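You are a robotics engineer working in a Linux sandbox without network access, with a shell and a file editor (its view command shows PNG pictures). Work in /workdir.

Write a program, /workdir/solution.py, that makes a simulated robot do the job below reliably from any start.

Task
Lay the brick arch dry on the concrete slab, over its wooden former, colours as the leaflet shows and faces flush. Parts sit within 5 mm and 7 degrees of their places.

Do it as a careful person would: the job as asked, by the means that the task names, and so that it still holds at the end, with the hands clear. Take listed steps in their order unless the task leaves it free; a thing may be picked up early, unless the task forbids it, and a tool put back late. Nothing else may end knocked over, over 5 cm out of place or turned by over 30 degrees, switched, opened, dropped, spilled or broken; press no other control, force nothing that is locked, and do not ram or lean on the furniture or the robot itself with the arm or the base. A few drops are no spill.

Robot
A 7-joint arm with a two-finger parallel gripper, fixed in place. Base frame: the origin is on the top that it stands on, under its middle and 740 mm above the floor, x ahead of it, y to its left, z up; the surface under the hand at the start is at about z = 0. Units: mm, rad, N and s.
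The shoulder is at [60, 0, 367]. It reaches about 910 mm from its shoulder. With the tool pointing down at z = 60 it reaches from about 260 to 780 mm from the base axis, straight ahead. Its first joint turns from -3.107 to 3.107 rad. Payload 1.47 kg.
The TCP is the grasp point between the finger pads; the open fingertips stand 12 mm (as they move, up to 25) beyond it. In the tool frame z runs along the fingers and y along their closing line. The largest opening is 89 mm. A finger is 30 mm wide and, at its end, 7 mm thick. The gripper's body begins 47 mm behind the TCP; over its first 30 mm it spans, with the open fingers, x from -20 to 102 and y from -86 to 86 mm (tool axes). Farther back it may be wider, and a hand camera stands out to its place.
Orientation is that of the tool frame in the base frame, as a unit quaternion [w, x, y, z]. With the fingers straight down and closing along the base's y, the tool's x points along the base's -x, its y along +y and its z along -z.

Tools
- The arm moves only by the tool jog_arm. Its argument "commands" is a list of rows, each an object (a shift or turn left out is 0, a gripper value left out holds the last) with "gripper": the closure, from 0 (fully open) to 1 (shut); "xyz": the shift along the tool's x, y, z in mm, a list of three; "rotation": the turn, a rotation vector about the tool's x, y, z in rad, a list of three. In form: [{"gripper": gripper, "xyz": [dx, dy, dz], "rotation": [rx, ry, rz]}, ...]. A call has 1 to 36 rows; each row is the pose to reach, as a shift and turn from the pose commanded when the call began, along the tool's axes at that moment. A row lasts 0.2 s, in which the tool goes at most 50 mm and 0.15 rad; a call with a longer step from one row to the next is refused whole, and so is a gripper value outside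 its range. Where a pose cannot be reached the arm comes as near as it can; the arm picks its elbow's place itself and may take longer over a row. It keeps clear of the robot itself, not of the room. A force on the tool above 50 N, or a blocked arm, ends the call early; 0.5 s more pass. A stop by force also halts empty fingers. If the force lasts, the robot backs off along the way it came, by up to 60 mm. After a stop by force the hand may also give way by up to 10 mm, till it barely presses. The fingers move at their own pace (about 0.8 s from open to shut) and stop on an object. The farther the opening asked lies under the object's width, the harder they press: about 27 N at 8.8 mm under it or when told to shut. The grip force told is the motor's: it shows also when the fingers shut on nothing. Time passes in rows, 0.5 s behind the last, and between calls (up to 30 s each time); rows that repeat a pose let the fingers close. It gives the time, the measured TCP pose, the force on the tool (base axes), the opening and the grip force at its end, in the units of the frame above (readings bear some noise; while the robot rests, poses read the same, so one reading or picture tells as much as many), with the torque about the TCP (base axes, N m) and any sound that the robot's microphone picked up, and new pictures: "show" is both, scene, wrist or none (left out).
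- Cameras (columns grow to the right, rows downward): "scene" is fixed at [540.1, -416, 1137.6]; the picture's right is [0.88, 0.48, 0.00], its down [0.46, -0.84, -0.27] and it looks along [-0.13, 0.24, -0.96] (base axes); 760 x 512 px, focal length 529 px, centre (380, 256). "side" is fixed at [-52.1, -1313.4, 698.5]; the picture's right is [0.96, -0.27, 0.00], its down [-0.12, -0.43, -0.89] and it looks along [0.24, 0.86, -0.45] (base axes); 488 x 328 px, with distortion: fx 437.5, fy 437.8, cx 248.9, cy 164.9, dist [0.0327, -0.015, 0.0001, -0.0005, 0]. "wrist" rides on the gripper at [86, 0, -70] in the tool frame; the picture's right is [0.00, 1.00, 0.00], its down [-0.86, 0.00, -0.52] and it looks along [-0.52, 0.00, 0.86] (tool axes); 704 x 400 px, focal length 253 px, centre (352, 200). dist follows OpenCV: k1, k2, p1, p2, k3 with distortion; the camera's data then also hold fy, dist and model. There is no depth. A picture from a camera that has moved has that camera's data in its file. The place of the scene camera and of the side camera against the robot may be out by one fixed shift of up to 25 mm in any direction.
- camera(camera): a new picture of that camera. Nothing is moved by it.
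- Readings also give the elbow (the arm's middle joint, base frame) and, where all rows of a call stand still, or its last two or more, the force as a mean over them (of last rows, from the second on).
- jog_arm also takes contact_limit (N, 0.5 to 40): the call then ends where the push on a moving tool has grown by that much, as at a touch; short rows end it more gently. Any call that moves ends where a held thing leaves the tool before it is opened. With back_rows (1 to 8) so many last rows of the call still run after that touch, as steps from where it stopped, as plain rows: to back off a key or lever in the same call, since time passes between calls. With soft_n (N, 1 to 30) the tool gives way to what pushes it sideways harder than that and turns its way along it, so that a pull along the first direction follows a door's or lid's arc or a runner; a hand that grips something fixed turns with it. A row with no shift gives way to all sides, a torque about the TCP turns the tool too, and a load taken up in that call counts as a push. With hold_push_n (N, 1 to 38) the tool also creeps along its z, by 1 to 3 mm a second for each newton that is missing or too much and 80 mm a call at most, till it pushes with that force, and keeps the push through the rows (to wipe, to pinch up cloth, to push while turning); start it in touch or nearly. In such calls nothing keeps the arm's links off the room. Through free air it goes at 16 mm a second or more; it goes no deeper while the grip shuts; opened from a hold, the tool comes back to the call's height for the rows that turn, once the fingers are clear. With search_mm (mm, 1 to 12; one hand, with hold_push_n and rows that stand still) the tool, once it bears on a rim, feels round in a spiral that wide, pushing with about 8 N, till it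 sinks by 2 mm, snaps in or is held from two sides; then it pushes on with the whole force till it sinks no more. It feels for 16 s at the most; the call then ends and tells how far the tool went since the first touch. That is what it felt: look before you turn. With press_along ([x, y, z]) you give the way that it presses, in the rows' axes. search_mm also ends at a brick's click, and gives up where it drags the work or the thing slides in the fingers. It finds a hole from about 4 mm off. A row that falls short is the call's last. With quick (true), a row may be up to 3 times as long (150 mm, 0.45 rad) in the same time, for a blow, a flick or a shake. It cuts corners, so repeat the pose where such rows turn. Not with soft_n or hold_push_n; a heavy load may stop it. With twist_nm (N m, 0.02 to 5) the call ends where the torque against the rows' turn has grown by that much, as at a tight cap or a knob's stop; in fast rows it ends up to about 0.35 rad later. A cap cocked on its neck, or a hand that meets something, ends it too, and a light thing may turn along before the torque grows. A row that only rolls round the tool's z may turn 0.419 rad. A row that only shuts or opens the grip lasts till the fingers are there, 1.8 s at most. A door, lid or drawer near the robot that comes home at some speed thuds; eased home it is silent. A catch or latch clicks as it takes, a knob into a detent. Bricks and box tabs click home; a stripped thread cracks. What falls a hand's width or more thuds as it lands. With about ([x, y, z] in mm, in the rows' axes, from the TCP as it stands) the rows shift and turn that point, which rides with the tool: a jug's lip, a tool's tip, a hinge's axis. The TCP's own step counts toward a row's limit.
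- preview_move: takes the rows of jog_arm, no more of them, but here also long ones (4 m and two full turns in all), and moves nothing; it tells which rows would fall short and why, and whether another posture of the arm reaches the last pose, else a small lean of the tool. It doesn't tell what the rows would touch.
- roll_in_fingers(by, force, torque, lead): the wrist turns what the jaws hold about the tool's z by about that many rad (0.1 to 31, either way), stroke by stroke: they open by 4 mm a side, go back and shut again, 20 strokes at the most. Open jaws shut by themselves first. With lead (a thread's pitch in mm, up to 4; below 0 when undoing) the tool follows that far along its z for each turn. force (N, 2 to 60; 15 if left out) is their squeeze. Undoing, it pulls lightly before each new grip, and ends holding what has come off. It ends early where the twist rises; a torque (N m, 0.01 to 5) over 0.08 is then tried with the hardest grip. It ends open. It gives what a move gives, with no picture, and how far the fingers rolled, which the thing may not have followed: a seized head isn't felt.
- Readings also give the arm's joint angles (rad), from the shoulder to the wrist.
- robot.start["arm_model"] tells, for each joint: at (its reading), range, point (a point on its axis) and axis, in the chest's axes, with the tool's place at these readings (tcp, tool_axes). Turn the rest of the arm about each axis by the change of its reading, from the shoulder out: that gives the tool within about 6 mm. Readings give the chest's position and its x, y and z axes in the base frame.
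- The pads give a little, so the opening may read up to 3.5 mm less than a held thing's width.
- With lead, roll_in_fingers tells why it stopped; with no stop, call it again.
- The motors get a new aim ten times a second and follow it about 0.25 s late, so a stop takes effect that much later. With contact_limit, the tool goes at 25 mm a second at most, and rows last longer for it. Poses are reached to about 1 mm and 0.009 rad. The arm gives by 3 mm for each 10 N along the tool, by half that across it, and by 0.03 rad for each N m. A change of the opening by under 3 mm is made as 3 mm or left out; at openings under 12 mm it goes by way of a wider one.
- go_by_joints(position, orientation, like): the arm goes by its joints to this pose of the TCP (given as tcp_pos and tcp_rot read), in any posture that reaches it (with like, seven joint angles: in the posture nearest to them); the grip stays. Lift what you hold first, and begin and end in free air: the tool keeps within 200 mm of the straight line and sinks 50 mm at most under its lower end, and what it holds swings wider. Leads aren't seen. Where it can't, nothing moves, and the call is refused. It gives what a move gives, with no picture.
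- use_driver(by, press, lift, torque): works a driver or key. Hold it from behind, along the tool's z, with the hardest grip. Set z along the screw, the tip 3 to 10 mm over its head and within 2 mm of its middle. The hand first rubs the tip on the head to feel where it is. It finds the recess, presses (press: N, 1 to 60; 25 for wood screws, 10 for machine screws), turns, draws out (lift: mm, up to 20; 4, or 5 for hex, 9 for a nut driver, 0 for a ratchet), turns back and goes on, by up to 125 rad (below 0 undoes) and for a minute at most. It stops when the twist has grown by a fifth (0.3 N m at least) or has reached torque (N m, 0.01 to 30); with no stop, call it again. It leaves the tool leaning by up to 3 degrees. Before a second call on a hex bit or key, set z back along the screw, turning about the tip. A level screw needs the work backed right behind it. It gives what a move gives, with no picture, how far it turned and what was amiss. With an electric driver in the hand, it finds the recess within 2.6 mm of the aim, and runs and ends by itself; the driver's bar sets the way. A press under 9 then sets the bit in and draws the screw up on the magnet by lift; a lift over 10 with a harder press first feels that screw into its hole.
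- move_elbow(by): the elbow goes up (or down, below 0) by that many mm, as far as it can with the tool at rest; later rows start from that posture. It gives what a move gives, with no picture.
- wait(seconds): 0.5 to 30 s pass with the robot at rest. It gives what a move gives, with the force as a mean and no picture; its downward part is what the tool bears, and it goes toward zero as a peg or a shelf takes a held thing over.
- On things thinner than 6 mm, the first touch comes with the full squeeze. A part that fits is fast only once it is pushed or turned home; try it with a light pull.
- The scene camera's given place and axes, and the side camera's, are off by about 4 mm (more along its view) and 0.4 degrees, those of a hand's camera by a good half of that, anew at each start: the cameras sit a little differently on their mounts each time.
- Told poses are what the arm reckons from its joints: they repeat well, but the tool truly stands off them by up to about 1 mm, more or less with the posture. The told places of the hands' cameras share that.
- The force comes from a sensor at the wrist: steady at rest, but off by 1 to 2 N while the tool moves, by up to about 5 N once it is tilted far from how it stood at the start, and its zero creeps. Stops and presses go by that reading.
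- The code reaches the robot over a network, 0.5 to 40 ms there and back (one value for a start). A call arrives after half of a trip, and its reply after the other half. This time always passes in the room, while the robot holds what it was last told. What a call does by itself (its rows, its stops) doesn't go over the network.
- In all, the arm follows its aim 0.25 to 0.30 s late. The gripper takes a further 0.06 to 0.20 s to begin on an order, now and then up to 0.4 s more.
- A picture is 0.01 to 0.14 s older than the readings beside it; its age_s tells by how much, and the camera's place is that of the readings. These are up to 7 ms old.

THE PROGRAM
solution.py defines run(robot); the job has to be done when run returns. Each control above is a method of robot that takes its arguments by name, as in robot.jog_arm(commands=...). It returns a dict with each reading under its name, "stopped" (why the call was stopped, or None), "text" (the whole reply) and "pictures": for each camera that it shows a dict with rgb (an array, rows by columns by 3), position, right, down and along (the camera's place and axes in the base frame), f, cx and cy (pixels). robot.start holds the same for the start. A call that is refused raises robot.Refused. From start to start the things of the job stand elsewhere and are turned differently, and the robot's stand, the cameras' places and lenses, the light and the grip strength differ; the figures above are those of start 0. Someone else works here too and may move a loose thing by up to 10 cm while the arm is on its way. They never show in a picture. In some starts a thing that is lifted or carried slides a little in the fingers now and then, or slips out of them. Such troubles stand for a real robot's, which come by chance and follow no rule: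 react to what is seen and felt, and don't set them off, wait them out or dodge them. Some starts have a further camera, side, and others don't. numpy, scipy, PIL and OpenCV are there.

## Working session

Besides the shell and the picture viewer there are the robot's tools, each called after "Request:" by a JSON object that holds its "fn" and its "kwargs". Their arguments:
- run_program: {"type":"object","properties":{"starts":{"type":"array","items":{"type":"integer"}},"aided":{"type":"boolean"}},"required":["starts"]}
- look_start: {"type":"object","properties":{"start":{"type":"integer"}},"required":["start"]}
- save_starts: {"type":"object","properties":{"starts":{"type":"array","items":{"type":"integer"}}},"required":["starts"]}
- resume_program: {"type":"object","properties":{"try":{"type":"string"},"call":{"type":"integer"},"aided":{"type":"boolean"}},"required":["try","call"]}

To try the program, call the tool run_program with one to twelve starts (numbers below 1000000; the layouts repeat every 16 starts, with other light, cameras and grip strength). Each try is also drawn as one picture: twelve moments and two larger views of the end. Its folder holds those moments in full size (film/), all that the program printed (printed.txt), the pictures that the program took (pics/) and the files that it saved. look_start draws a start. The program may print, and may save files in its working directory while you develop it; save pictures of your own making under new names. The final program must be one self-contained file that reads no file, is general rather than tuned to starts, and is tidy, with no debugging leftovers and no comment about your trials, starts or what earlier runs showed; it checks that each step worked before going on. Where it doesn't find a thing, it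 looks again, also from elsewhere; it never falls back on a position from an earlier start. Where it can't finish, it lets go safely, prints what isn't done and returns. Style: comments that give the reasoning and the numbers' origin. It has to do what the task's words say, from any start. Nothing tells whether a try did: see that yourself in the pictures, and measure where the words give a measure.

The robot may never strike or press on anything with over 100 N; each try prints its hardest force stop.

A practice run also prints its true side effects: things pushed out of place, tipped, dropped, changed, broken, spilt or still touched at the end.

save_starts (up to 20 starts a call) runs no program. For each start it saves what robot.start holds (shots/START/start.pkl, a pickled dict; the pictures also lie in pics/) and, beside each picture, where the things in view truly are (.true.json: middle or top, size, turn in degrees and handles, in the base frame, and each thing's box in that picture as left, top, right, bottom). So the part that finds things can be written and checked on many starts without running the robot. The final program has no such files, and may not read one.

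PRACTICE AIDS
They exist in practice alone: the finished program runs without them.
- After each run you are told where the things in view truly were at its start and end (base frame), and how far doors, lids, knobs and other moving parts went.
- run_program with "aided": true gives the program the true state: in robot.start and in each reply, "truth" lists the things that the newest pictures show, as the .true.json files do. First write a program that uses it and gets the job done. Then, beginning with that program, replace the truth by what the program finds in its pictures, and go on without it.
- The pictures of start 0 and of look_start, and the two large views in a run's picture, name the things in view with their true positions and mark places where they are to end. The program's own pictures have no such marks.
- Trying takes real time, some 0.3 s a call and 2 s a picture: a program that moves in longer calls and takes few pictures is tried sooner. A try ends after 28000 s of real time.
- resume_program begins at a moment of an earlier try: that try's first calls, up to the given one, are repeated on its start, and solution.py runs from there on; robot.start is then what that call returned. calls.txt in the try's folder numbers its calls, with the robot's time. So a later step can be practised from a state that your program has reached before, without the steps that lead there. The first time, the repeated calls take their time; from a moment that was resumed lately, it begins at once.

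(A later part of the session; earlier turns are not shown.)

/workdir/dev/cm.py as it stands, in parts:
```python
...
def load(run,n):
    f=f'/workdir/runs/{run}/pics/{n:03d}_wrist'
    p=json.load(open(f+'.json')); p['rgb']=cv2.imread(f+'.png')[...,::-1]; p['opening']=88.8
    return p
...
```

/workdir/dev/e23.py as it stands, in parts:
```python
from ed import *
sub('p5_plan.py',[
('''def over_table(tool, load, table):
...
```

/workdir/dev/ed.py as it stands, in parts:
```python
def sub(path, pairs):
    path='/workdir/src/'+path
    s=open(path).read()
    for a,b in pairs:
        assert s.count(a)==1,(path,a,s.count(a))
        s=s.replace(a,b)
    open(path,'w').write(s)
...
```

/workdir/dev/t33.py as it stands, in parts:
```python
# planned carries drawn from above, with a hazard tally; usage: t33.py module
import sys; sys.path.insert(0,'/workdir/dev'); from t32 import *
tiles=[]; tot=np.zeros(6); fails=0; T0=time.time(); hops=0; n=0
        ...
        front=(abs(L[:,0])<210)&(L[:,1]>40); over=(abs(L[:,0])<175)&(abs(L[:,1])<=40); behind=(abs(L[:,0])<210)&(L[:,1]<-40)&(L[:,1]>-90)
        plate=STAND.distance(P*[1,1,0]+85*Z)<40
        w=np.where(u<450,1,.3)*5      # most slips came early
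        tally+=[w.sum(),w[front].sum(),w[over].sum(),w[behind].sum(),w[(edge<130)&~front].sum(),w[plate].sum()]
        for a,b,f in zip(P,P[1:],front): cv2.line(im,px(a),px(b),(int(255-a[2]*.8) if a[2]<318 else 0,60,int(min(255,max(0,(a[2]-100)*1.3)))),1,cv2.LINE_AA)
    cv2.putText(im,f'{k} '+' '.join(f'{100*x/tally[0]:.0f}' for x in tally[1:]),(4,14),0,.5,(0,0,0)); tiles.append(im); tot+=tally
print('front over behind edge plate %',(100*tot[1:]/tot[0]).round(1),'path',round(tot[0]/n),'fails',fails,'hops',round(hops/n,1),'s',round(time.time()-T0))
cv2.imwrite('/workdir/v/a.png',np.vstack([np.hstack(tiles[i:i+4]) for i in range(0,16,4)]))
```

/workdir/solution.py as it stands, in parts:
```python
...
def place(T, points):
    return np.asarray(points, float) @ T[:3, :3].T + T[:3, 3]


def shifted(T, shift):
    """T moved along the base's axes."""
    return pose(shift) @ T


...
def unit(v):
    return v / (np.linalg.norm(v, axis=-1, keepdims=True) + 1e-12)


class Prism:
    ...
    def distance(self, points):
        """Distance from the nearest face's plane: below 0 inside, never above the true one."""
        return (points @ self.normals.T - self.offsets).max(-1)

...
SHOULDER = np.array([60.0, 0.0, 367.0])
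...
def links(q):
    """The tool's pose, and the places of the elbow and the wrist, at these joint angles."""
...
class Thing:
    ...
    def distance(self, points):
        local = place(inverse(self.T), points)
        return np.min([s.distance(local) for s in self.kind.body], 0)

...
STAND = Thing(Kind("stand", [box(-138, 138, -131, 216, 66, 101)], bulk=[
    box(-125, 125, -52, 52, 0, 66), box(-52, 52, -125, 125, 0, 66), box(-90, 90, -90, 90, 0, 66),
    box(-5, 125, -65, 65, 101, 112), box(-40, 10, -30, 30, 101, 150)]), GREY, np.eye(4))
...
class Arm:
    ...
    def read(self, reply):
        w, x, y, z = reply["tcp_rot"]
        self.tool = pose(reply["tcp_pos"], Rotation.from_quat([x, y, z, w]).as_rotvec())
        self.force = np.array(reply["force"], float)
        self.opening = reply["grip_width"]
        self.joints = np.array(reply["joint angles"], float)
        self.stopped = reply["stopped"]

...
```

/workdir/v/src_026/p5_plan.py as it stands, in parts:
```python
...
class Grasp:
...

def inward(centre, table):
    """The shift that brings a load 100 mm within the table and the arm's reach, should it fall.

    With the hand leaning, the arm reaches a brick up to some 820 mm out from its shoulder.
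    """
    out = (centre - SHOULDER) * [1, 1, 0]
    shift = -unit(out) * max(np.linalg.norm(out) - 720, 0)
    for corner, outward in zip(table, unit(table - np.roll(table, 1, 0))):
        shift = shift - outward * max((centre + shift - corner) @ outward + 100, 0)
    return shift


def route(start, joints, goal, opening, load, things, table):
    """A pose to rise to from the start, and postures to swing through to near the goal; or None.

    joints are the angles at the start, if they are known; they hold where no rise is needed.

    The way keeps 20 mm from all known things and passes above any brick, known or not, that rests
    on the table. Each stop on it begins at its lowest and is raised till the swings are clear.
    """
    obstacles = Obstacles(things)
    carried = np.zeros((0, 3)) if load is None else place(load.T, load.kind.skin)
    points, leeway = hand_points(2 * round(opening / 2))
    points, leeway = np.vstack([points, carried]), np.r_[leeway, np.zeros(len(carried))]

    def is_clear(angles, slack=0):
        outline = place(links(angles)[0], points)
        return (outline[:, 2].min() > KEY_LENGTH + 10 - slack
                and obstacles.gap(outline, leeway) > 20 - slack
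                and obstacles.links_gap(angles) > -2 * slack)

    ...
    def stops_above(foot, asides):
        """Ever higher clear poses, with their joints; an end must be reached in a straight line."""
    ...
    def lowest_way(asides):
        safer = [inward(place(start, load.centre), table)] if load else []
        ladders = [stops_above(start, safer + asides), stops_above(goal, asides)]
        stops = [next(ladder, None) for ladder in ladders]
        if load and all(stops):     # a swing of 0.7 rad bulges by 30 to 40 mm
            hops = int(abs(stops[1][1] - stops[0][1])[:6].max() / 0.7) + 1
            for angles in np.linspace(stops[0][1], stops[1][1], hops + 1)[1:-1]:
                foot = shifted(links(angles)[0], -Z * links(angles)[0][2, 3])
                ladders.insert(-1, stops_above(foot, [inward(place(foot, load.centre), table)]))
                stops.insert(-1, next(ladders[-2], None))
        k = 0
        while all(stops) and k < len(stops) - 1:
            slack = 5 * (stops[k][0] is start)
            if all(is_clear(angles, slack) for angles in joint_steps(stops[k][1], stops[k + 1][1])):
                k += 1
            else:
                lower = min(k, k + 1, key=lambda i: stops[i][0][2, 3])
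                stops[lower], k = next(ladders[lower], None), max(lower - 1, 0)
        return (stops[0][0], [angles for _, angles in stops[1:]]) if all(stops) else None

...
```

Request:
{"fn": "run_program", "kwargs": {"starts": [1200,1201,1202,1203,1204,1205,1206,1207,1208,1209,1210,1211]}}

```text
start 1200: the program ran to its end; ended at 680 s after 462 calls; force stops 0; side effects: none; picture: runs/030_start1200/film.png
truly, at the start (base frame, mm): wooden former middle [22.0, -223.0, 87.0], turned 28.0 degrees; red straight brick middle [421.0, -181.0, 15.0], turned 173.0 degrees; red straight brick middle [549.0, -134.0, 15.0], turned -86.0 degrees; beige straight brick middle [252.0, -405.0, 15.0], turned -64.0 degrees; beige straight brick middle [625.0, -41.0, 15.0], turned 117.0 degrees; red straight brick middle [145.0, -539.0, 15.0], turned 143.0 degrees; red straight brick middle [689.0, 100.0, 15.0], turned 25.0 degrees; beige wedge brick middle [286.0, -284.0, 20.0], turned 14.0 degrees; beige wedge brick middle [585.0, 115.0, 20.0], turned 42.0 degrees; red wedge brick middle [171.0, -319.0, 20.0], turned 50.0 degrees; red wedge brick middle [644.0, 210.0, 20.0], turned 34.0 degrees; beige wedge brick middle [-45.0, -370.0, 33.0], turned -78.0 degrees; beige wedge brick middle [586.0, 306.0, 33.0], turned 108.0 degrees; red wedge brick middle [339.0, 93.0, 33.0], turned 160.0 degrees; red wedge brick middle [408.0, 173.0, 33.0], turned -48.0 degrees; grey keystone middle [512.0, 153.0, 42.0], turned 148.0 degrees
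truly, at the end (base frame, mm): wooden former middle [365.0, -67.0, 109.0], turned -135.0 degrees; red straight brick middle [280.0, -152.0, 37.0], turned 45.0 degrees; red straight brick middle [451.0, 19.0, 37.0], turned 45.0 degrees; beige straight brick middle [279.0, -153.0, 67.0], turned -135.0 degrees; beige straight brick middle [450.0, 19.0, 67.0], turned 45.0 degrees; red straight brick middle [279.0, -153.0, 97.0], turned -136.0 degrees; red straight brick middle [450.0, 18.0, 97.0], turned 45.0 degrees; beige wedge brick middle [448.0, 16.0, 132.0], turned -135.0 degrees; beige wedge brick middle [283.0, -149.0, 132.0], turned -135.0 degrees; red wedge brick middle [437.0, 6.0, 171.0], turned -135.0 degrees; red wedge brick middle [293.0, -140.0, 171.0], turned -135.0 degrees; beige wedge brick middle [311.0, -121.0, 202.0], turned -135.0 degrees; beige wedge brick middle [419.0, -13.0, 202.0], turned 45.0 degrees; red wedge brick middle [394.0, -38.0, 223.0], turned 45.0 degrees; red wedge brick middle [337.0, -96.0, 223.0], turned 45.0 degrees; grey keystone middle [366.0, -67.0, 239.0], turned -135.0 degrees
The arch is laid.

start 1201: the program ran to its end; ended at 652 s after 488 calls; force stops 0; side effects: none; picture: runs/030_start1201/film.png
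truly, at the start (base frame, mm): wooden former middle [197.0, -271.0, 87.0], turned 84.0 degrees; red straight brick middle [510.0, 138.0, 15.0], turned -74.0 degrees; red straight brick middle [419.0, 160.0, 15.0], turned -62.0 degrees; beige straight brick middle [458.0, 23.0, 15.0], turned 64.0 degrees; beige straight brick middle [477.0, 393.0, 15.0], turned -82.0 degrees; red straight brick middle [462.0, -167.0, 15.0], turned -68.0 degrees; red straight brick middle [438.0, 256.0, 15.0], turned -33.0 degrees; beige wedge brick middle [315.0, -133.0, 20.0], turned 85.0 degrees; beige wedge brick middle [299.0, 403.0, 20.0], turned 73.0 degrees; red wedge brick middle [302.0, -262.0, 20.0], turned 106.0 degrees; red wedge brick middle [297.0, 510.0, 20.0], turned 57.0 degrees; beige wedge brick middle [476.0, -291.0, 33.0], turned -60.0 degrees; beige wedge brick middle [393.0, 477.0, 33.0], turned 148.0 degrees; red wedge brick middle [197.0, 511.0, 33.0], turned 25.0 degrees; red wedge brick middle [177.0, 424.0, 33.0], turned 84.0 degrees; grey keystone middle [170.0, 337.0, 42.0], turned 73.0 degrees
truly, at the end (base frame, mm): wooden former middle [305.0, 111.0, 109.0], turned 90.0 degrees; red straight brick middle [305.0, 232.0, 97.0], turned 90.0 degrees; red straight brick middle [305.0, -11.0, 37.0], turned -90.0 degrees; beige straight brick middle [305.0, -11.0, 67.0], turned -90.0 degrees; beige straight brick middle [305.0, 232.0, 67.0], turned -90.0 degrees; red straight brick middle [305.0, -11.0, 97.0], turned -90.0 degrees; red straight brick middle [305.0, 231.0, 37.0], turned -90.0 degrees; beige wedge brick middle [306.0, -8.0, 132.0], turned 90.0 degrees; beige wedge brick middle [305.0, 229.0, 132.0], turned 90.0 degrees; red wedge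 brick middle [307.0, 8.0, 170.0], turned 90.0 degrees; red wedge brick middle [305.0, 213.0, 170.0], turned 90.0 degrees; beige wedge brick middle [306.0, 34.0, 202.0], turned 90.0 degrees; beige wedge brick middle [304.0, 187.0, 202.0], turned -90.0 degrees; red wedge brick middle [305.0, 152.0, 222.0], turned 90.0 degrees; red wedge brick middle [305.0, 69.0, 222.0], turned -90.0 degrees; grey keystone middle [305.0, 112.0, 239.0], turned 90.0 degrees
The beige wedge brick has slipped out of the fingers.
The arch is laid.

start 1202: the program ran to its end; ended at 850 s after 630 calls; force stops 0; side effects: arch wedge3b on the floor; picture: runs/030_start1202/film.png
truly, at the start (base frame, mm): wooden former middle [75.0, -212.0, 87.0], turned -24.0 degrees; red straight brick middle [490.0, 121.0, 15.0], turned -125.0 degrees; red straight brick middle [487.0, 217.0, 15.0], turned -83.0 degrees; beige straight brick middle [491.0, 18.0, 15.0], turned 9.0 degrees; beige straight brick middle [449.0, 325.0, 15.0], turned 105.0 degrees; red straight brick middle [410.0, -100.0, 15.0], turned 153.0 degrees; red straight brick middle [423.0, 420.0, 15.0], turned 108.0 degrees; beige wedge brick middle [220.0, -115.0, 20.0], turned 79.0 degrees; beige wedge brick middle [272.0, 406.0, 20.0], turned 110.0 degrees; red wedge brick middle [320.0, -173.0, 20.0], turned 76.0 degrees; red wedge brick middle [269.0, 534.0, 20.0], turned 58.0 degrees; beige wedge brick middle [402.0, -215.0, 33.0], turned 90.0 degrees; beige wedge brick middle [392.0, 228.0, 33.0], turned -23.0 degrees; red wedge brick middle [177.0, 350.0, 33.0], turned -165.0 degrees; red wedge brick middle [268.0, 714.0, 33.0], turned -152.0 degrees; grey keystone middle [440.0, 601.0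, 42.0], turned 54.0 degrees
truly, at the end (base frame, mm): 
The red straight brick has slipped out of the fingers.
The red wedge brick has slipped out of the fingers.
Stopped: a red wedge brick is nowhere to be seen.
Not laid: red wedge brick, grey keystone

start 1203: the program ran to its end; ended at 667 s after 465 calls; force stops 0; side effects: none; picture: runs/030_start1203/film.png
truly, at the start (base frame, mm): wooden former middle [163.0, -195.0, 87.0], turned 40.0 degrees; red straight brick middle [445.0, -152.0, 15.0], turned -48.0 degrees; red straight brick middle [509.0, -49.0, 15.0], turned -141.0 degrees; beige straight brick middle [433.0, -270.0, 15.0], turned 156.0 degrees; beige straight brick middle [650.0, 54.0, 15.0], turned 151.0 degrees; red straight brick middle [298.0, -279.0, 15.0], turned -135.0 degrees; red straight brick middle [615.0, -103.0, 15.0], turned 47.0 degrees; beige wedge brick middle [258.0, -204.0, 20.0], turned 43.0 degrees; beige wedge brick middle [564.0, 215.0, 20.0], turned 78.0 degrees; red wedge brick middle [201.0, -329.0, 20.0], turned 30.0 degrees; red wedge brick middle [674.0, 260.0, 20.0], turned 37.0 degrees; beige wedge brick middle [280.0, -410.0, 33.0], turned -19.0 degrees; beige wedge brick middle [797.0, 203.0, 33.0], turned 48.0 degrees; red wedge brick middle [330.0, 119.0, 33.0], turned -55.0 degrees; red wedge brick middle [384.0, 195.0, 33.0], turned 142.0 degrees; grey keystone middle [793.0, 86.0, 42.0], turned -114.0 degrees
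truly, at the end (base frame, mm): wooden former middle [436.0, 4.0, 109.0], turned -135.0 degrees; red straight brick middle [350.0, -82.0, 37.0], turned -135.0 degrees; red straight brick middle [350.0, -82.0, 97.0], turned 45.0 degrees; beige straight brick middle [349.0, -83.0, 67.0], turned -134.0 degrees; beige straight brick middle [521.0, 89.0, 67.0], turned 45.0 degrees; red straight brick middle [521.0, 90.0, 97.0], turned -135.0 degrees; red straight brick middle [521.0, 89.0, 37.0], turned 45.0 degrees; beige wedge brick middle [353.0, -79.0, 132.0], turned 45.0 degrees; beige wedge brick middle [518.0, 87.0, 132.0], turned 45.0 degrees; red wedge brick middle [364.0, -69.0, 170.0], turned 45.0 degrees; red wedge brick middle [509.0, 77.0, 171.0], turned 45.0 degrees; beige wedge brick middle [381.0, -50.0, 202.0], turned -135.0 degrees; beige wedge brick middle [490.0, 58.0, 202.0], turned 45.0 degrees; red wedge brick middle [465.0, 33.0, 222.0], turned -135.0 degrees; red wedge brick middle [406.0, -25.0, 222.0], turned -135.0 degrees; grey keystone middle [435.0, 4.0, 239.0], turned -135.0 degrees
The arch is laid.

start 1204: the program ran to its end; ended at 680 s after 472 calls; force stops 0; side effects: none; picture: runs/030_start1204/film.png
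truly, at the start (base frame, mm): wooden former middle [211.0, -198.0, 50.0], turned 43.0 degrees; red straight brick middle [575.0, -74.0, 15.0], turned 51.0 degrees; red straight brick middle [430.0, -204.0, 15.0], turned 103.0 degrees; beige straight brick middle [312.0, 64.0, 15.0], turned 45.0 degrees; beige straight brick middle [697.0, -11.0, 15.0], turned 131.0 degrees; red straight brick middle [196.0, -366.0, 15.0], turned -148.0 degrees; red straight brick middle [758.0, 70.0, 15.0], turned -2.0 degrees; beige wedge brick middle [304.0, -231.0, 20.0], turned 57.0 degrees; beige wedge brick middle [587.0, 222.0, 20.0], turned 50.0 degrees; red wedge brick middle [143.0, -305.0, 20.0], turned 48.0 degrees; red wedge brick middle [688.0, 334.0, 20.0], turned 60.0 degrees; beige wedge brick middle [260.0, -446.0, 33.0], turned 172.0 degrees; beige wedge brick middle [695.0, 150.0, 33.0], turned 12.0 degrees; red wedge brick middle [529.0, 306.0, 33.0], turned -148.0 degrees; red wedge brick middle [318.0, 177.0, 33.0], turned 176.0 degrees; grey keystone middle [696.0, 468.0, 42.0], turned -47.0 degrees
truly, at the end (base frame, mm): wooden former middle [435.0, 4.0, 109.0], turned -135.0 degrees; red straight brick middle [521.0, 90.0, 97.0], turned -135.0 degrees; red straight brick middle [349.0, -82.0, 37.0], turned 45.0 degrees; beige straight brick middle [350.0, -81.0, 67.0], turned -135.0 degrees; beige straight brick middle [521.0, 90.0, 67.0], turned -135.0 degrees; red straight brick middle [349.0, -82.0, 97.0], turned -135.0 degrees; red straight brick middle [521.0, 90.0, 37.0], turned -135.0 degrees; beige wedge brick middle [518.0, 87.0, 132.0], turned -135.0 degrees; beige wedge brick middle [352.0, -79.0, 132.0], turned -135.0 degrees; red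 wedge brick middle [508.0, 76.0, 170.0], turned -135.0 degrees; red wedge brick middle [363.0, -68.0, 170.0], turned -135.0 degrees; beige wedge brick middle [382.0, -50.0, 202.0], turned -135.0 degrees; beige wedge brick middle [489.0, 58.0, 202.0], turned -135.0 degrees; red wedge brick middle [408.0, -24.0, 223.0], turned -135.0 degrees; red wedge brick middle [464.0, 33.0, 222.0], turned -135.0 degrees; grey keystone middle [437.0, 5.0, 239.0], turned 45.0 degrees
The arch is laid.

start 1205: the program ran to its end; ended at 773 s after 536 calls; force stops 0; side effects: none; picture: runs/030_start1205/film.png
truly, at the start (base frame, mm): wooden former middle [67.0, -205.0, 87.0], turned 38.0 degrees; red straight brick middle [703.0, -6.0, 15.0], turned 172.0 degrees; red straight brick middle [370.0, -282.0, 15.0], turned 53.0 degrees; beige straight brick middle [509.0, -174.0, 15.0], turned -111.0 degrees; beige straight brick middle [593.0, -97.0, 15.0], turned 159.0 degrees; red straight brick middle [278.0, -383.0, 15.0], turned 179.0 degrees; red straight brick middle [351.0, 104.0, 15.0], turned 83.0 degrees; beige wedge brick middle [195.0, -249.0, 20.0], turned 37.0 degrees; beige wedge brick middle [521.0, 124.0, 20.0], turned 15.0 degrees; red wedge brick middle [77.0, -346.0, 20.0], turned 80.0 degrees; red wedge brick middle [608.0, 243.0, 20.0], turned 72.0 degrees; beige wedge brick middle [196.0, -465.0, 33.0], turned 109.0 degrees; beige wedge brick middle [802.0, 172.0, 33.0], turned 89.0 degrees; red wedge brick middle [762.0, 320.0, 33.0], turned 113.0 degrees; red wedge brick middle [682.0, 106.0, 33.0], turned -48.0 degrees; grey keystone middle [566.0, 18.0, 42.0], turned 151.0 degrees
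truly, at the end (base frame, mm): wooden former middle [364.0, -67.0, 109.0], turned 45.0 degrees; red straight brick middle [450.0, 19.0, 97.0], turned -135.0 degrees; red straight brick middle [277.0, -154.0, 37.0], turned 45.0 degrees; beige straight brick middle [451.0, 19.0, 67.0], turned 45.0 degrees; beige straight brick middle [278.0, -154.0, 67.0], turned 45.0 degrees; red straight brick middle [277.0, -154.0, 97.0], turned -135.0 degrees; red straight brick middle [451.0, 19.0, 37.0], turned 45.0 degrees; beige wedge brick middle [447.0, 17.0, 132.0], turned -135.0 degrees; beige wedge brick middle [419.0, -13.0, 202.0], turned 45.0 degrees; red wedge brick middle [291.0, -140.0, 170.0], turned 45.0 degrees; red wedge brick middle [437.0, 6.0, 170.0], turned 45.0 degrees; beige wedge brick middle [279.0, -152.0, 132.0], turned 45.0 degrees; beige wedge brick middle [310.0, -122.0, 201.0], turned -135.0 degrees; red wedge brick middle [334.0, -97.0, 222.0], turned -135.0 degrees; red wedge brick middle [394.0, -38.0, 222.0], turned 45.0 degrees; grey keystone middle [365.0, -66.0, 239.0], turned -135.0 degrees
A grasp has come to nothing.
The red straight brick is no longer where it was on the table.
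The red wedge brick has slipped out of the fingers.
The arch is laid.

start 1206: the program ran to its end; ended at 674 s after 477 calls; force stops 0; side effects: none; picture: runs/030_start1206/film.png
truly, at the start (base frame, mm): wooden former middle [151.0, -215.0, 87.0], turned 73.0 degrees; red straight brick middle [450.0, 85.0, 15.0], turned -147.0 degrees; red straight brick middle [416.0, 173.0, 15.0], turned -12.0 degrees; beige straight brick middle [421.0, -10.0, 15.0], turned -169.0 degrees; beige straight brick middle [487.0, 276.0, 15.0], turned 98.0 degrees; red straight brick middle [424.0, -169.0, 15.0], turned 104.0 degrees; red straight brick middle [327.0, 589.0, 15.0], turned -74.0 degrees; beige wedge brick middle [285.0, -134.0, 20.0], turned 84.0 degrees; beige wedge brick middle [300.0, 378.0, 20.0], turned 53.0 degrees; red wedge brick middle [316.0, -242.0, 20.0], turned 71.0 degrees; red wedge brick middle [299.0, 487.0, 20.0], turned 97.0 degrees; beige wedge brick middle [463.0, -291.0, 33.0], turned 132.0 degrees; beige wedge brick middle [449.0, 382.0, 33.0], turned -76.0 degrees; red wedge brick middle [458.0, 523.0, 33.0], turned 5.0 degrees; red wedge brick middle [211.0, 484.0, 33.0], turned -69.0 degrees; grey keystone middle [172.0, 632.0, 42.0], turned -32.0 degrees
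truly, at the end (base frame, mm): wooden former middle [305.0, 110.0, 109.0], turned -90.0 degrees; red straight brick middle [305.0, -10.0, 37.0], turned 90.0 degrees; red straight brick middle [305.0, 232.0, 37.0], turned 90.0 degrees; beige straight brick middle [304.0, -12.0, 67.0], turned -90.0 degrees; beige straight brick middle [305.0, 232.0, 67.0], turned -90.0 degrees; red straight brick middle [305.0, -12.0, 97.0], turned -90.0 degrees; red straight brick middle [305.0, 232.0, 97.0], turned -90.0 degrees; beige wedge brick middle [305.0, -8.0, 132.0], turned 90.0 degrees; beige wedge brick middle [305.0, 228.0, 132.0], turned 91.0 degrees; red wedge brick middle [306.0, 8.0, 170.0], turned 90.0 degrees; red wedge brick middle [305.0, 152.0, 222.0], turned 90.0 degrees; beige wedge brick middle [305.0, 34.0, 202.0], turned -90.0 degrees; beige wedge brick middle [305.0, 187.0, 202.0], turned 90.0 degrees; red wedge brick middle [305.0, 69.0, 222.0], turned -90.0 degrees; red wedge brick middle [305.0, 213.0, 170.0], turned 90.0 degrees; grey keystone middle [305.0, 109.0, 239.0], turned -90.0 degrees
A grasp has come to nothing.
The red straight brick is no longer where it was on the table.
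The arch is laid.

start 1207: the program ran to its end; ended at 1173 s after 824 calls; force stops 0; side effects: none; picture: runs/030_start1207/film.png
truly, at the start (base frame, mm): wooden former middle [194.0, -248.0, 87.0], turned -73.0 degrees; red straight brick middle [204.0, 213.0, 15.0], turned -166.0 degrees; red straight brick middle [103.0, 252.0, 15.0], turned -167.0 degrees; beige straight brick middle [436.0, 147.0, 15.0], turned -103.0 degrees; beige straight brick middle [423.0, 616.0, 15.0], turned 26.0 degrees; red straight brick middle [477.0, -47.0, 15.0], turned 173.0 degrees; red straight brick middle [205.0, 458.0, 15.0], turned -69.0 degrees; beige wedge brick middle [257.0, -60.0, 20.0], turned 106.0 degrees; beige wedge brick middle [435.0, 388.0, 20.0], turned 69.0 degrees; red wedge brick middle [416.0, -200.0, 20.0], turned 94.0 degrees; red wedge brick middle [331.0, 578.0, 20.0], turned 91.0 degrees; beige wedge brick middle [384.0, -76.0, 33.0], turned 106.0 degrees; beige wedge brick middle [354.0, 411.0, 33.0], turned -98.0 degrees; red wedge brick middle [404.0, 490.0, 33.0], turned 86.0 degrees; red wedge brick middle [494.0, 498.0, 33.0], turned -111.0 degrees; grey keystone middle [396.0, 713.0, 42.0], turned 2.0 degrees
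truly, at the end (base frame, mm): wooden former middle [305.0, 210.0, 109.0], turned 90.0 degrees; red straight brick middle [305.0, 332.0, 97.0], turned 90.0 degrees; red straight brick middle [306.0, 89.0, 97.0], turned 90.0 degrees; beige straight brick middle [306.0, 332.0, 67.0], turned 90.0 degrees; beige straight brick middle [306.0, 89.0, 67.0], turned 90.0 degrees; red straight brick middle [306.0, 89.0, 37.0], turned 90.0 degrees; red straight brick middle [305.0, 333.0, 37.0], turned 90.0 degrees; beige wedge brick middle [306.0, 328.0, 132.0], turned -90.0 degrees; beige wedge brick middle [306.0, 133.0, 201.0], turned -90.0 degrees; red wedge brick middle [306.0, 169.0, 222.0], turned 90.0 degrees; red wedge brick middle [305.0, 313.0, 170.0], turned 90.0 degrees; beige wedge brick middle [307.0, 92.0, 132.0], turned -90.0 degrees; beige wedge brick middle [306.0, 287.0, 202.0], turned 90.0 degrees; red wedge brick middle [306.0, 108.0, 170.0], turned -90.0 degrees; red wedge brick middle [306.0, 251.0, 223.0], turned -90.0 degrees; grey keystone middle [307.0, 208.0, 239.0], turned 90.0 degrees
A grasp has come to nothing.
The red straight brick is no longer where it was on the table.
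The red straight brick has slipped out of the fingers.
The red wedge brick has slipped out of the fingers.
The arch is laid.

start 1208: the program ran to its end; ended at 884 s after 642 calls; force stops 0; side effects: none; picture: runs/030_start1208/film.png
truly, at the start (base frame, mm): wooden former middle [216.0, -206.0, 87.0], turned -92.0 degrees; red straight brick middle [471.0, 183.0, 15.0], turned 99.0 degrees; red straight brick middle [453.0, 332.0, 15.0], turned 78.0 degrees; beige straight brick middle [420.0, 34.0, 15.0], turned 173.0 degrees; beige straight brick middle [506.0, 685.0, 15.0], turned 96.0 degrees; red straight brick middle [452.0, -105.0, 15.0], turned 129.0 degrees; red straight brick middle [210.0, 472.0, 15.0], turned 21.0 degrees; beige wedge brick middle [206.0, 33.0, 20.0], turned 84.0 degrees; beige wedge brick middle [349.0, 489.0, 20.0], turned 54.0 degrees; red wedge brick middle [322.0, -122.0, 20.0], turned 102.0 degrees; red wedge brick middle [373.0, 608.0, 20.0], turned 92.0 degrees; beige wedge brick middle [392.0, 114.0, 33.0], turned 21.0 degrees; beige wedge brick middle [454.0, 502.0, 33.0], turned -123.0 degrees; red wedge brick middle [154.0, 265.0, 33.0], turned 78.0 degrees; red wedge brick middle [412.0, 726.0, 33.0], turned -172.0 degrees; grey keystone middle [213.0, 615.0, 42.0], turned 98.0 degrees
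truly, at the end (base frame, mm): wooden former middle [305.0, 211.0, 109.0], turned 90.0 degrees; red straight brick middle [305.0, 90.0, 97.0], turned 90.0 degrees; red straight brick middle [305.0, 330.0, 37.0], turned -90.0 degrees; beige straight brick middle [305.0, 332.0, 67.0], turned -90.0 degrees; beige straight brick middle [305.0, 89.0, 67.0], turned 90.0 degrees; red straight brick middle [305.0, 90.0, 37.0], turned 90.0 degrees; red straight brick middle [304.0, 332.0, 97.0], turned 90.0 degrees; beige wedge brick middle [306.0, 93.0, 132.0], turned 90.0 degrees; beige wedge brick middle [305.0, 328.0, 132.0], turned 90.0 degrees; red wedge brick middle [305.0, 108.0, 170.0], turned 90.0 degrees; red wedge brick middle [305.0, 313.0, 170.0], turned 90.0 degrees; beige wedge brick middle [304.0, 287.0, 202.0], turned -90.0 degrees; beige wedge brick middle [305.0, 134.0, 202.0], turned 90.0 degrees; red wedge brick middle [304.0, 252.0, 223.0], turned -90.0 degrees; red wedge brick middle [305.0, 170.0, 223.0], turned 90.0 degrees; grey keystone middle [304.0, 210.0, 239.0], turned 90.0 degrees
The red straight brick has touched something short of its seat.
The beige wedge brick has slipped out of the fingers.
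The beige wedge brick has slipped out of the fingers.
The arch is laid.

start 1209: the program ran to its end; ended at 656 s after 490 calls; force stops 0; side effects: none; picture: runs/030_start1209/film.png
truly, at the start (base frame, mm): wooden former middle [110.0, -314.0, 87.0], turned 90.0 degrees; red straight brick middle [437.0, 66.0, 15.0], turned -85.0 degrees; red straight brick middle [441.0, 183.0, 15.0], turned -20.0 degrees; beige straight brick middle [442.0, -33.0, 15.0], turned -21.0 degrees; beige straight brick middle [382.0, 435.0, 15.0], turned 54.0 degrees; red straight brick middle [425.0, -164.0, 15.0], turned 128.0 degrees; red straight brick middle [475.0, 426.0, 15.0], turned 3.0 degrees; beige wedge brick middle [340.0, -138.0, 20.0], turned 89.0 degrees; beige wedge brick middle [392.0, 319.0, 20.0], turned 60.0 degrees; red wedge brick middle [210.0, -308.0, 20.0], turned 94.0 degrees; red wedge brick middle [368.0, 541.0, 20.0], turned 97.0 degrees; beige wedge brick middle [517.0, -163.0, 33.0], turned -77.0 degrees; beige wedge brick middle [449.0, 628.0, 33.0], turned -73.0 degrees; red wedge brick middle [229.0, 553.0, 33.0], turned -130.0 degrees; red wedge brick middle [189.0, 353.0, 33.0], turned -36.0 degrees; grey keystone middle [246.0, 458.0, 42.0], turned 151.0 degrees
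truly, at the end (base frame, mm): wooden former middle [305.0, 110.0, 109.0], turned -90.0 degrees; red straight brick middle [306.0, -12.0, 37.0], turned -90.0 degrees; red straight brick middle [305.0, 231.0, 37.0], turned 90.0 degrees; beige straight brick middle [305.0, -12.0, 67.0], turned -90.0 degrees; beige straight brick middle [306.0, 231.0, 67.0], turned 90.0 degrees; red straight brick middle [305.0, -12.0, 97.0], turned -90.0 degrees; red straight brick middle [305.0, 231.0, 97.0], turned 90.0 degrees; beige wedge brick middle [305.0, -7.0, 132.0], turned 90.0 degrees; beige wedge brick middle [305.0, 227.0, 132.0], turned 90.0 degrees; red wedge brick middle [305.0, 7.0, 171.0], turned 90.0 degrees; red wedge brick middle [306.0, 212.0, 171.0], turned 90.0 degrees; beige wedge brick middle [305.0, 186.0, 202.0], turned -90.0 degrees; beige wedge brick middle [304.0, 34.0, 202.0], turned 90.0 degrees; red wedge brick middle [304.0, 69.0, 222.0], turned -90.0 degrees; red wedge brick middle [306.0, 151.0, 223.0], turned -90.0 degrees; grey keystone middle [305.0, 110.0, 239.0], turned -90.0 degrees
The beige wedge brick has slipped out of the fingers.
The arch is laid.

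start 1210: the program ran to its end; ended at 818 s after 559 calls; force stops 0; side effects: none; picture: runs/030_start1210/film.png
truly, at the start (base frame, mm): wooden former middle [84.0, -223.0, 87.0], turned 38.0 degrees; red straight brick middle [395.0, -181.0, 15.0], turned 108.0 degrees; red straight brick middle [357.0, 86.0, 15.0], turned 131.0 degrees; beige straight brick middle [541.0, -123.0, 15.0], turned 127.0 degrees; beige straight brick middle [350.0, -328.0, 15.0], turned 174.0 degrees; red straight brick middle [199.0, -397.0, 15.0], turned 168.0 degrees; red straight brick middle [668.0, -35.0, 15.0], turned -16.0 degrees; beige wedge brick middle [219.0, -279.0, 20.0], turned 32.0 degrees; beige wedge brick middle [489.0, 197.0, 20.0], turned 61.0 degrees; red wedge brick middle [113.0, -351.0, 20.0], turned 65.0 degrees; red wedge brick middle [722.0, 147.0, 20.0], turned 30.0 degrees; beige wedge brick middle [156.0, -505.0, 33.0], turned 162.0 degrees; beige wedge brick middle [794.0, 96.0, 33.0], turned -171.0 degrees; red wedge brick middle [554.0, 99.0, 33.0], turned -158.0 degrees; red wedge brick middle [567.0, 288.0, 33.0], turned 68.0 degrees; grey keystone middle [710.0, 257.0, 42.0], turned -53.0 degrees
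truly, at the end (base frame, mm): wooden former middle [364.0, -68.0, 109.0], turned -135.0 degrees; red straight brick middle [278.0, -153.0, 37.0], turned 45.0 degrees; red straight brick middle [450.0, 18.0, 37.0], turned 45.0 degrees; beige straight brick middle [450.0, 19.0, 67.0], turned -135.0 degrees; beige straight brick middle [278.0, -153.0, 67.0], turned -135.0 degrees; red straight brick middle [279.0, -153.0, 97.0], turned 45.0 degrees; red straight brick middle [450.0, 18.0, 97.0], turned -135.0 degrees; beige wedge brick middle [282.0, -151.0, 132.0], turned 45.0 degrees; beige wedge brick middle [448.0, 16.0, 132.0], turned 45.0 degrees; red wedge brick middle [436.0, 5.0, 170.0], turned -135.0 degrees; red wedge brick middle [335.0, -97.0, 223.0], turned -135.0 degrees; beige wedge brick middle [310.0, -122.0, 202.0], turned -135.0 degrees; beige wedge brick middle [418.0, -13.0, 202.0], turned -135.0 degrees; red wedge brick middle [292.0, -141.0, 171.0], turned -135.0 degrees; red wedge brick middle [393.0, -38.0, 222.0], turned -135.0 degrees; grey keystone middle [364.0, -68.0, 239.0], turned -135.0 degrees
The red straight brick has slipped out of the fingers.
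The red wedge brick has slipped out of the fingers.
The red wedge brick has slipped out of the fingers.
The arch is laid.

start 1211: the program ran to its end; ended at 645 s after 458 calls; force stops 0; side effects: none; picture: runs/030_start1211/film.png
truly, at the start (base frame, mm): wooden former middle [222.0, -183.0, 87.0], turned -81.0 degrees; red straight brick middle [513.0, 408.0, 15.0], turned 77.0 degrees; red straight brick middle [443.0, 237.0, 15.0], turned 169.0 degrees; beige straight brick middle [494.0, -197.0, 15.0], turned -64.0 degrees; beige straight brick middle [401.0, 366.0, 15.0], turned 179.0 degrees; red straight brick middle [399.0, -67.0, 15.0], turned 15.0 degrees; red straight brick middle [486.0, 535.0, 15.0], turned -135.0 degrees; beige wedge brick middle [308.0, -66.0, 20.0], turned 82.0 degrees; beige wedge brick middle [380.0, 494.0, 20.0], turned 75.0 degrees; red wedge brick middle [351.0, -167.0, 20.0], turned 68.0 degrees; red wedge brick middle [323.0, 630.0, 20.0], turned 56.0 degrees; beige wedge brick middle [518.0, -32.0, 33.0], turned 13.0 degrees; beige wedge brick middle [249.0, 464.0, 33.0], turned 70.0 degrees; red wedge brick middle [150.0, 485.0, 33.0], turned 57.0 degrees; red wedge brick middle [205.0, 687.0, 33.0], turned -68.0 degrees; grey keystone middle [153.0, 269.0, 42.0], turned 128.0 degrees
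truly, at the end (base frame, mm): wooden former middle [305.0, 211.0, 109.0], turned 90.0 degrees; red straight brick middle [306.0, 90.0, 37.0], turned -90.0 degrees; red straight brick middle [305.0, 332.0, 37.0], turned -90.0 degrees; beige straight brick middle [306.0, 89.0, 67.0], turned 90.0 degrees; beige straight brick middle [306.0, 331.0, 67.0], turned 90.0 degrees; red straight brick middle [306.0, 89.0, 97.0], turned -90.0 degrees; red straight brick middle [306.0, 332.0, 97.0], turned -90.0 degrees; beige wedge brick middle [305.0, 92.0, 132.0], turned 90.0 degrees; beige wedge brick middle [305.0, 327.0, 132.0], turned 90.0 degrees; red wedge brick middle [306.0, 108.0, 170.0], turned 90.0 degrees; red wedge brick middle [305.0, 313.0, 171.0], turned 90.0 degrees; beige wedge brick middle [306.0, 134.0, 202.0], turned 90.0 degrees; beige wedge brick middle [306.0, 287.0, 202.0], turned -90.0 degrees; red wedge brick middle [306.0, 252.0, 223.0], turned -90.0 degrees; red wedge brick middle [306.0, 169.0, 222.0], turned 90.0 degrees; grey keystone middle [306.0, 209.0, 239.0], turned -90.0 degrees
The arch is laid.
```

```bash
cd /workdir; python3 - <<'E'
for r in ('030_start1202',):
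    L=[l.split() for l in open(f'runs/{r}/calls.txt')]
    s=''
    for l in L[380:480]:
        s+=f"{l[0]}:{l[1]}{ {'go_by_joints':'G','jog_arm':'j','camera':'C','preview_move':'p'}.get(l[-1],l[-1]) } "
    print(s)
E
grep -c slipped runs/030*/printed.txt
```

```text
381:542.8p 382:543.9j 383:543.9C 384:545.0j 385:548.3j 386:549.5j 387:551.5j 388:553.1j 389:555.0G 390:555.1p 391:555.1C 392:559.2j 393:560.9j 394:563.3j 395:564.4j 396:566.6j 397:566.6C 398:568.0j 399:569.0j 400:570.8G 401:570.8p 402:571.8j 403:571.8C 404:572.8j 405:576.2j 406:577.4j 407:579.3j 408:580.8j 409:583.1G 410:584.5G 411:586.7G 412:586.7p 413:586.8C 414:588.5j 415:588.5C 416:590.3j 417:590.4C 418:591.8j 419:593.4j 420:594.3j 421:596.5j 422:596.5C 423:598.3j 424:599.8G 425:601.3G 426:602.8G 427:602.8p 428:602.8C 429:603.8j 430:607.2j 431:608.4j 432:610.3j 433:611.8j 434:613.5G 435:615.1G 436:615.9j 437:619.1j 438:620.5j 439:622.4G 440:622.4C 441:624.0G 442:625.0j 443:625.0C 444:626.7G 445:628.2G 446:628.3C 447:630.6G 448:632.2G 449:632.2C 450:633.3G 451:633.3C 452:635.3G 453:635.3C 454:640.9G 455:640.9C 456:642.5G 457:644.0G 458:645.0j 459:645.0C 460:648.6G 461:648.6C 462:652.3G 463:652.3C 464:653.9G 465:656.2G 466:656.2C 467:658.1G 468:659.7G 469:659.7C 470:661.0G 471:662.5j 472:662.5C 473:664.0j 474:665.2G 475:666.6j 476:666.6C 477:668.0j 478:670.1G 479:672.0j 480:672.1C 
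runs/030_start1200/printed.txt:0
runs/030_start1201/printed.txt:1
runs/030_start1202/printed.txt:2
runs/030_start1203/printed.txt:0
runs/030_start1204/printed.txt:0
runs/030_start1205/printed.txt:1
runs/030_start1206/printed.txt:0
runs/030_start1207/printed.txt:2
runs/030_start1208/printed.txt:2
runs/030_start1209/printed.txt:1
runs/030_start1210/printed.txt:3
runs/030_start1211/printed.txt:0
```

View /workdir/runs/030_start1202/film.png

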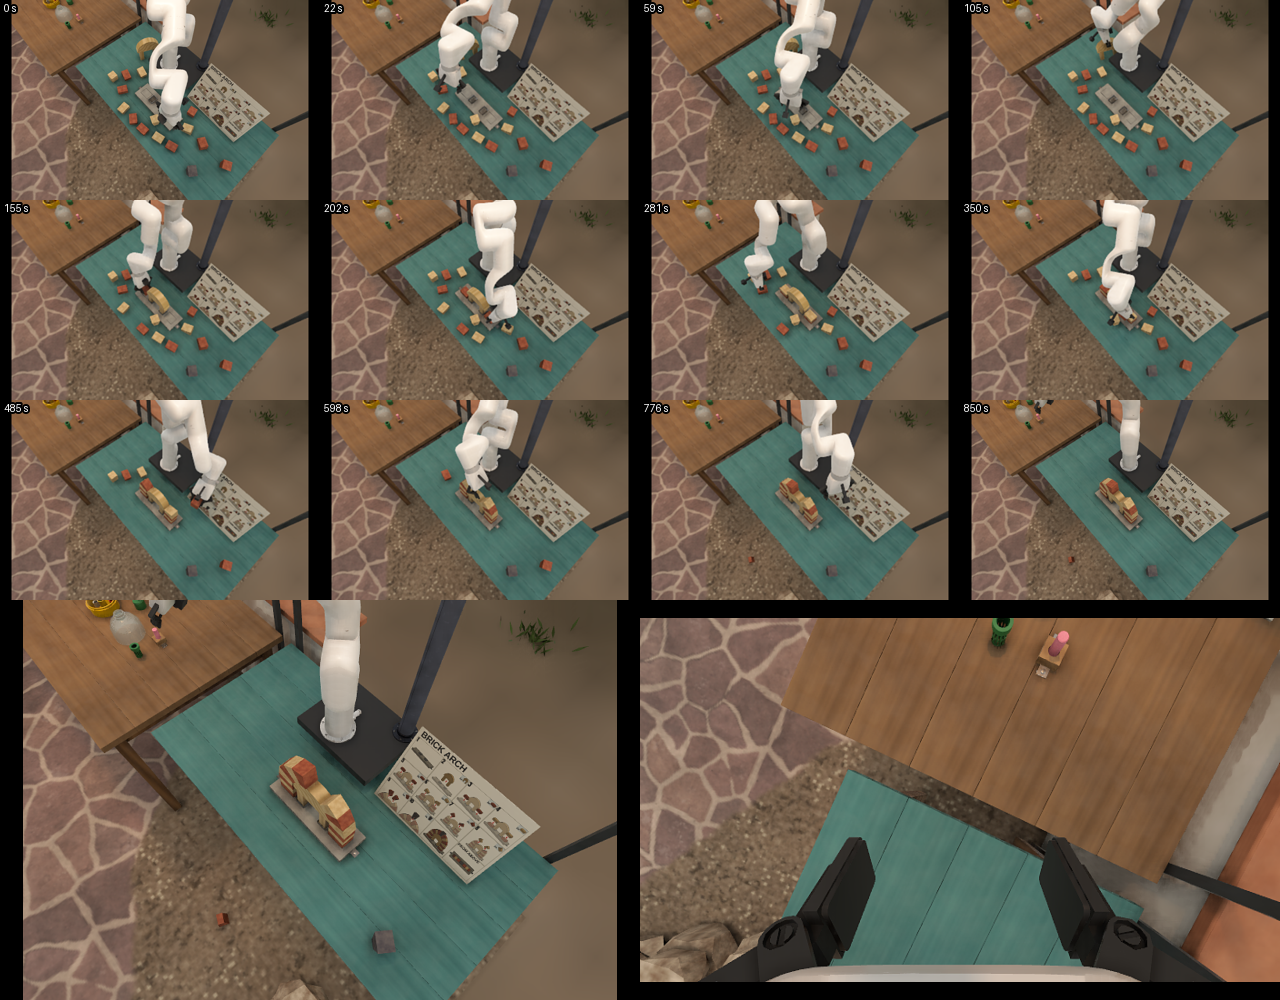

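```bash
cd /workdir && cat dev/ed.py && cat build.sh && cat > dev/e28.py <<'E'
import sys; sys.path.insert(0,'/workdir/dev'); from ed import *
f='p5_plan.py'
s=open('/workdir/src/'+f).read()
a=s.index('def inward('); b=s.index('def route(')
s=s[:a]+'''def inward(centre, table):
    """The shift that brings a load to where it could be taken up again, should it fall.

    A wedge that falls may tumble for 160 mm, so the table's edge is kept that far off. With the
    hand leaning, the arm reaches a brick from 90 mm off its plate to some 820 mm from its shoulder.
    """
    out = (centre - SHOULDER) * [1, 1, 0]
    shift = -unit(out) * max(np.linalg.norm(out) - 720, 0)
    for corner, outward in zip(table, unit(table - np.roll(table, 1, 0))):
        shift = shift - outward * max((centre + shift - corner) @ outward + 160, 0)
    while STAND.distance((centre + shift) * [1, 1, 0] + 85 * Z) < 90:
        shift = shift + 10 * unit(out)
    return shift


def carrying_line(first, last, load, table):
    """Poses of the tool, at the table's level, that lead a load straight between two postures.

    One long swing would bulge toward the table's edge, and would fling a load that slips out.
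    Hops of 80 mm and 0.7 rad stay within 10 mm of the line and under some 0.2 m/s.
    """
    a, b = (place(links(angles)[0], load.centre) for angles in (first, last))
    hops = int(max(np.linalg.norm((b - a)[:2]) / 80, abs(last - first)[:6].max() / 0.7)) + 1
    for share in np.arange(1, hops) / hops:
        tool, centre = links(first + share * (last - first))[0], a + share * (b - a)
        tool = shifted(tool, centre + inward(centre, table) - place(tool, load.centre))
        yield shifted(tool, -Z * tool[2, 3])


'''+s[b:]
a=s.index('        if load and all(stops):'); b=s.index('        k = 0\n        while all(stops)')
s=s[:a]+'''        if load and all(stops):
            for foot in carrying_line(stops[0][1], stops[1][1], load, table):
                ladders.insert(-1, stops_above(foot, [0 * Z]))
                stops.insert(-1, next(ladders[-2], None))
'''+s[b:]
open('/workdir/src/'+f,'w').write(s)
E
diff -rq src v/src_026; python3 dev/e28.py && ./build.sh >/dev/null; cp solution.py dev/solnew.py; cp v/final_026.py solution.py
sed -i 's/plate=STAND.distance/high=(edge<170)\&(P[:,2]>170); plate=STAND.distance/; s/w=np.where(u<450,1,.3)\*5 .*/w=np.ones(len(u))*5/; s/w\[(edge<130)&~front\].sum()/w[high].sum()/; s/front over behind edge plate %/front over behind high+edge plate, mm per carry/; s/(100\*tot\[1:\]\/tot\[0\]).round(1)/(tot[1:]\/n).round()/' dev/t33.py; python3 dev/t33.py soldev; python3 dev/t33.py solnew
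```

```text
def sub(path, pairs):
    path='/workdir/src/'+path
    s=open(path).read()
    for a,b in pairs:
        assert s.count(a)==1,(path,a,s.count(a))
        s=s.replace(a,b)
    open(path,'w').write(s)
def between(path,a,b,new):
    path='/workdir/src/'+path
    s=open(path).read(); i=s.index(a); j=s.index(b,i) if b else len(s)
    open(path,'w').write(s[:i]+new+s[j:])
#!/bin/bash
# build.sh [final] [extra files]: concatenates the parts into solution.py
cd /workdir
if [ "$1" = final ]; then cat src/p*.py | grep -v '#DEV' > solution.py
else cat src/p0_head.py dev/devhead.py $(ls src/p*.py | tail -n +2) "$@" > solution.py; fi
python3 -m py_compile solution.py && wc -l solution.py
front over behind high+edge plate, mm per carry [153. 118.   6.  71.   1.] path 488 fails 0 hops 1.9 s 30
front over behind high+edge plate, mm per carry [119. 141.  16.  33.   0.] path 485 fails 0 hops 4.0 s 29
```

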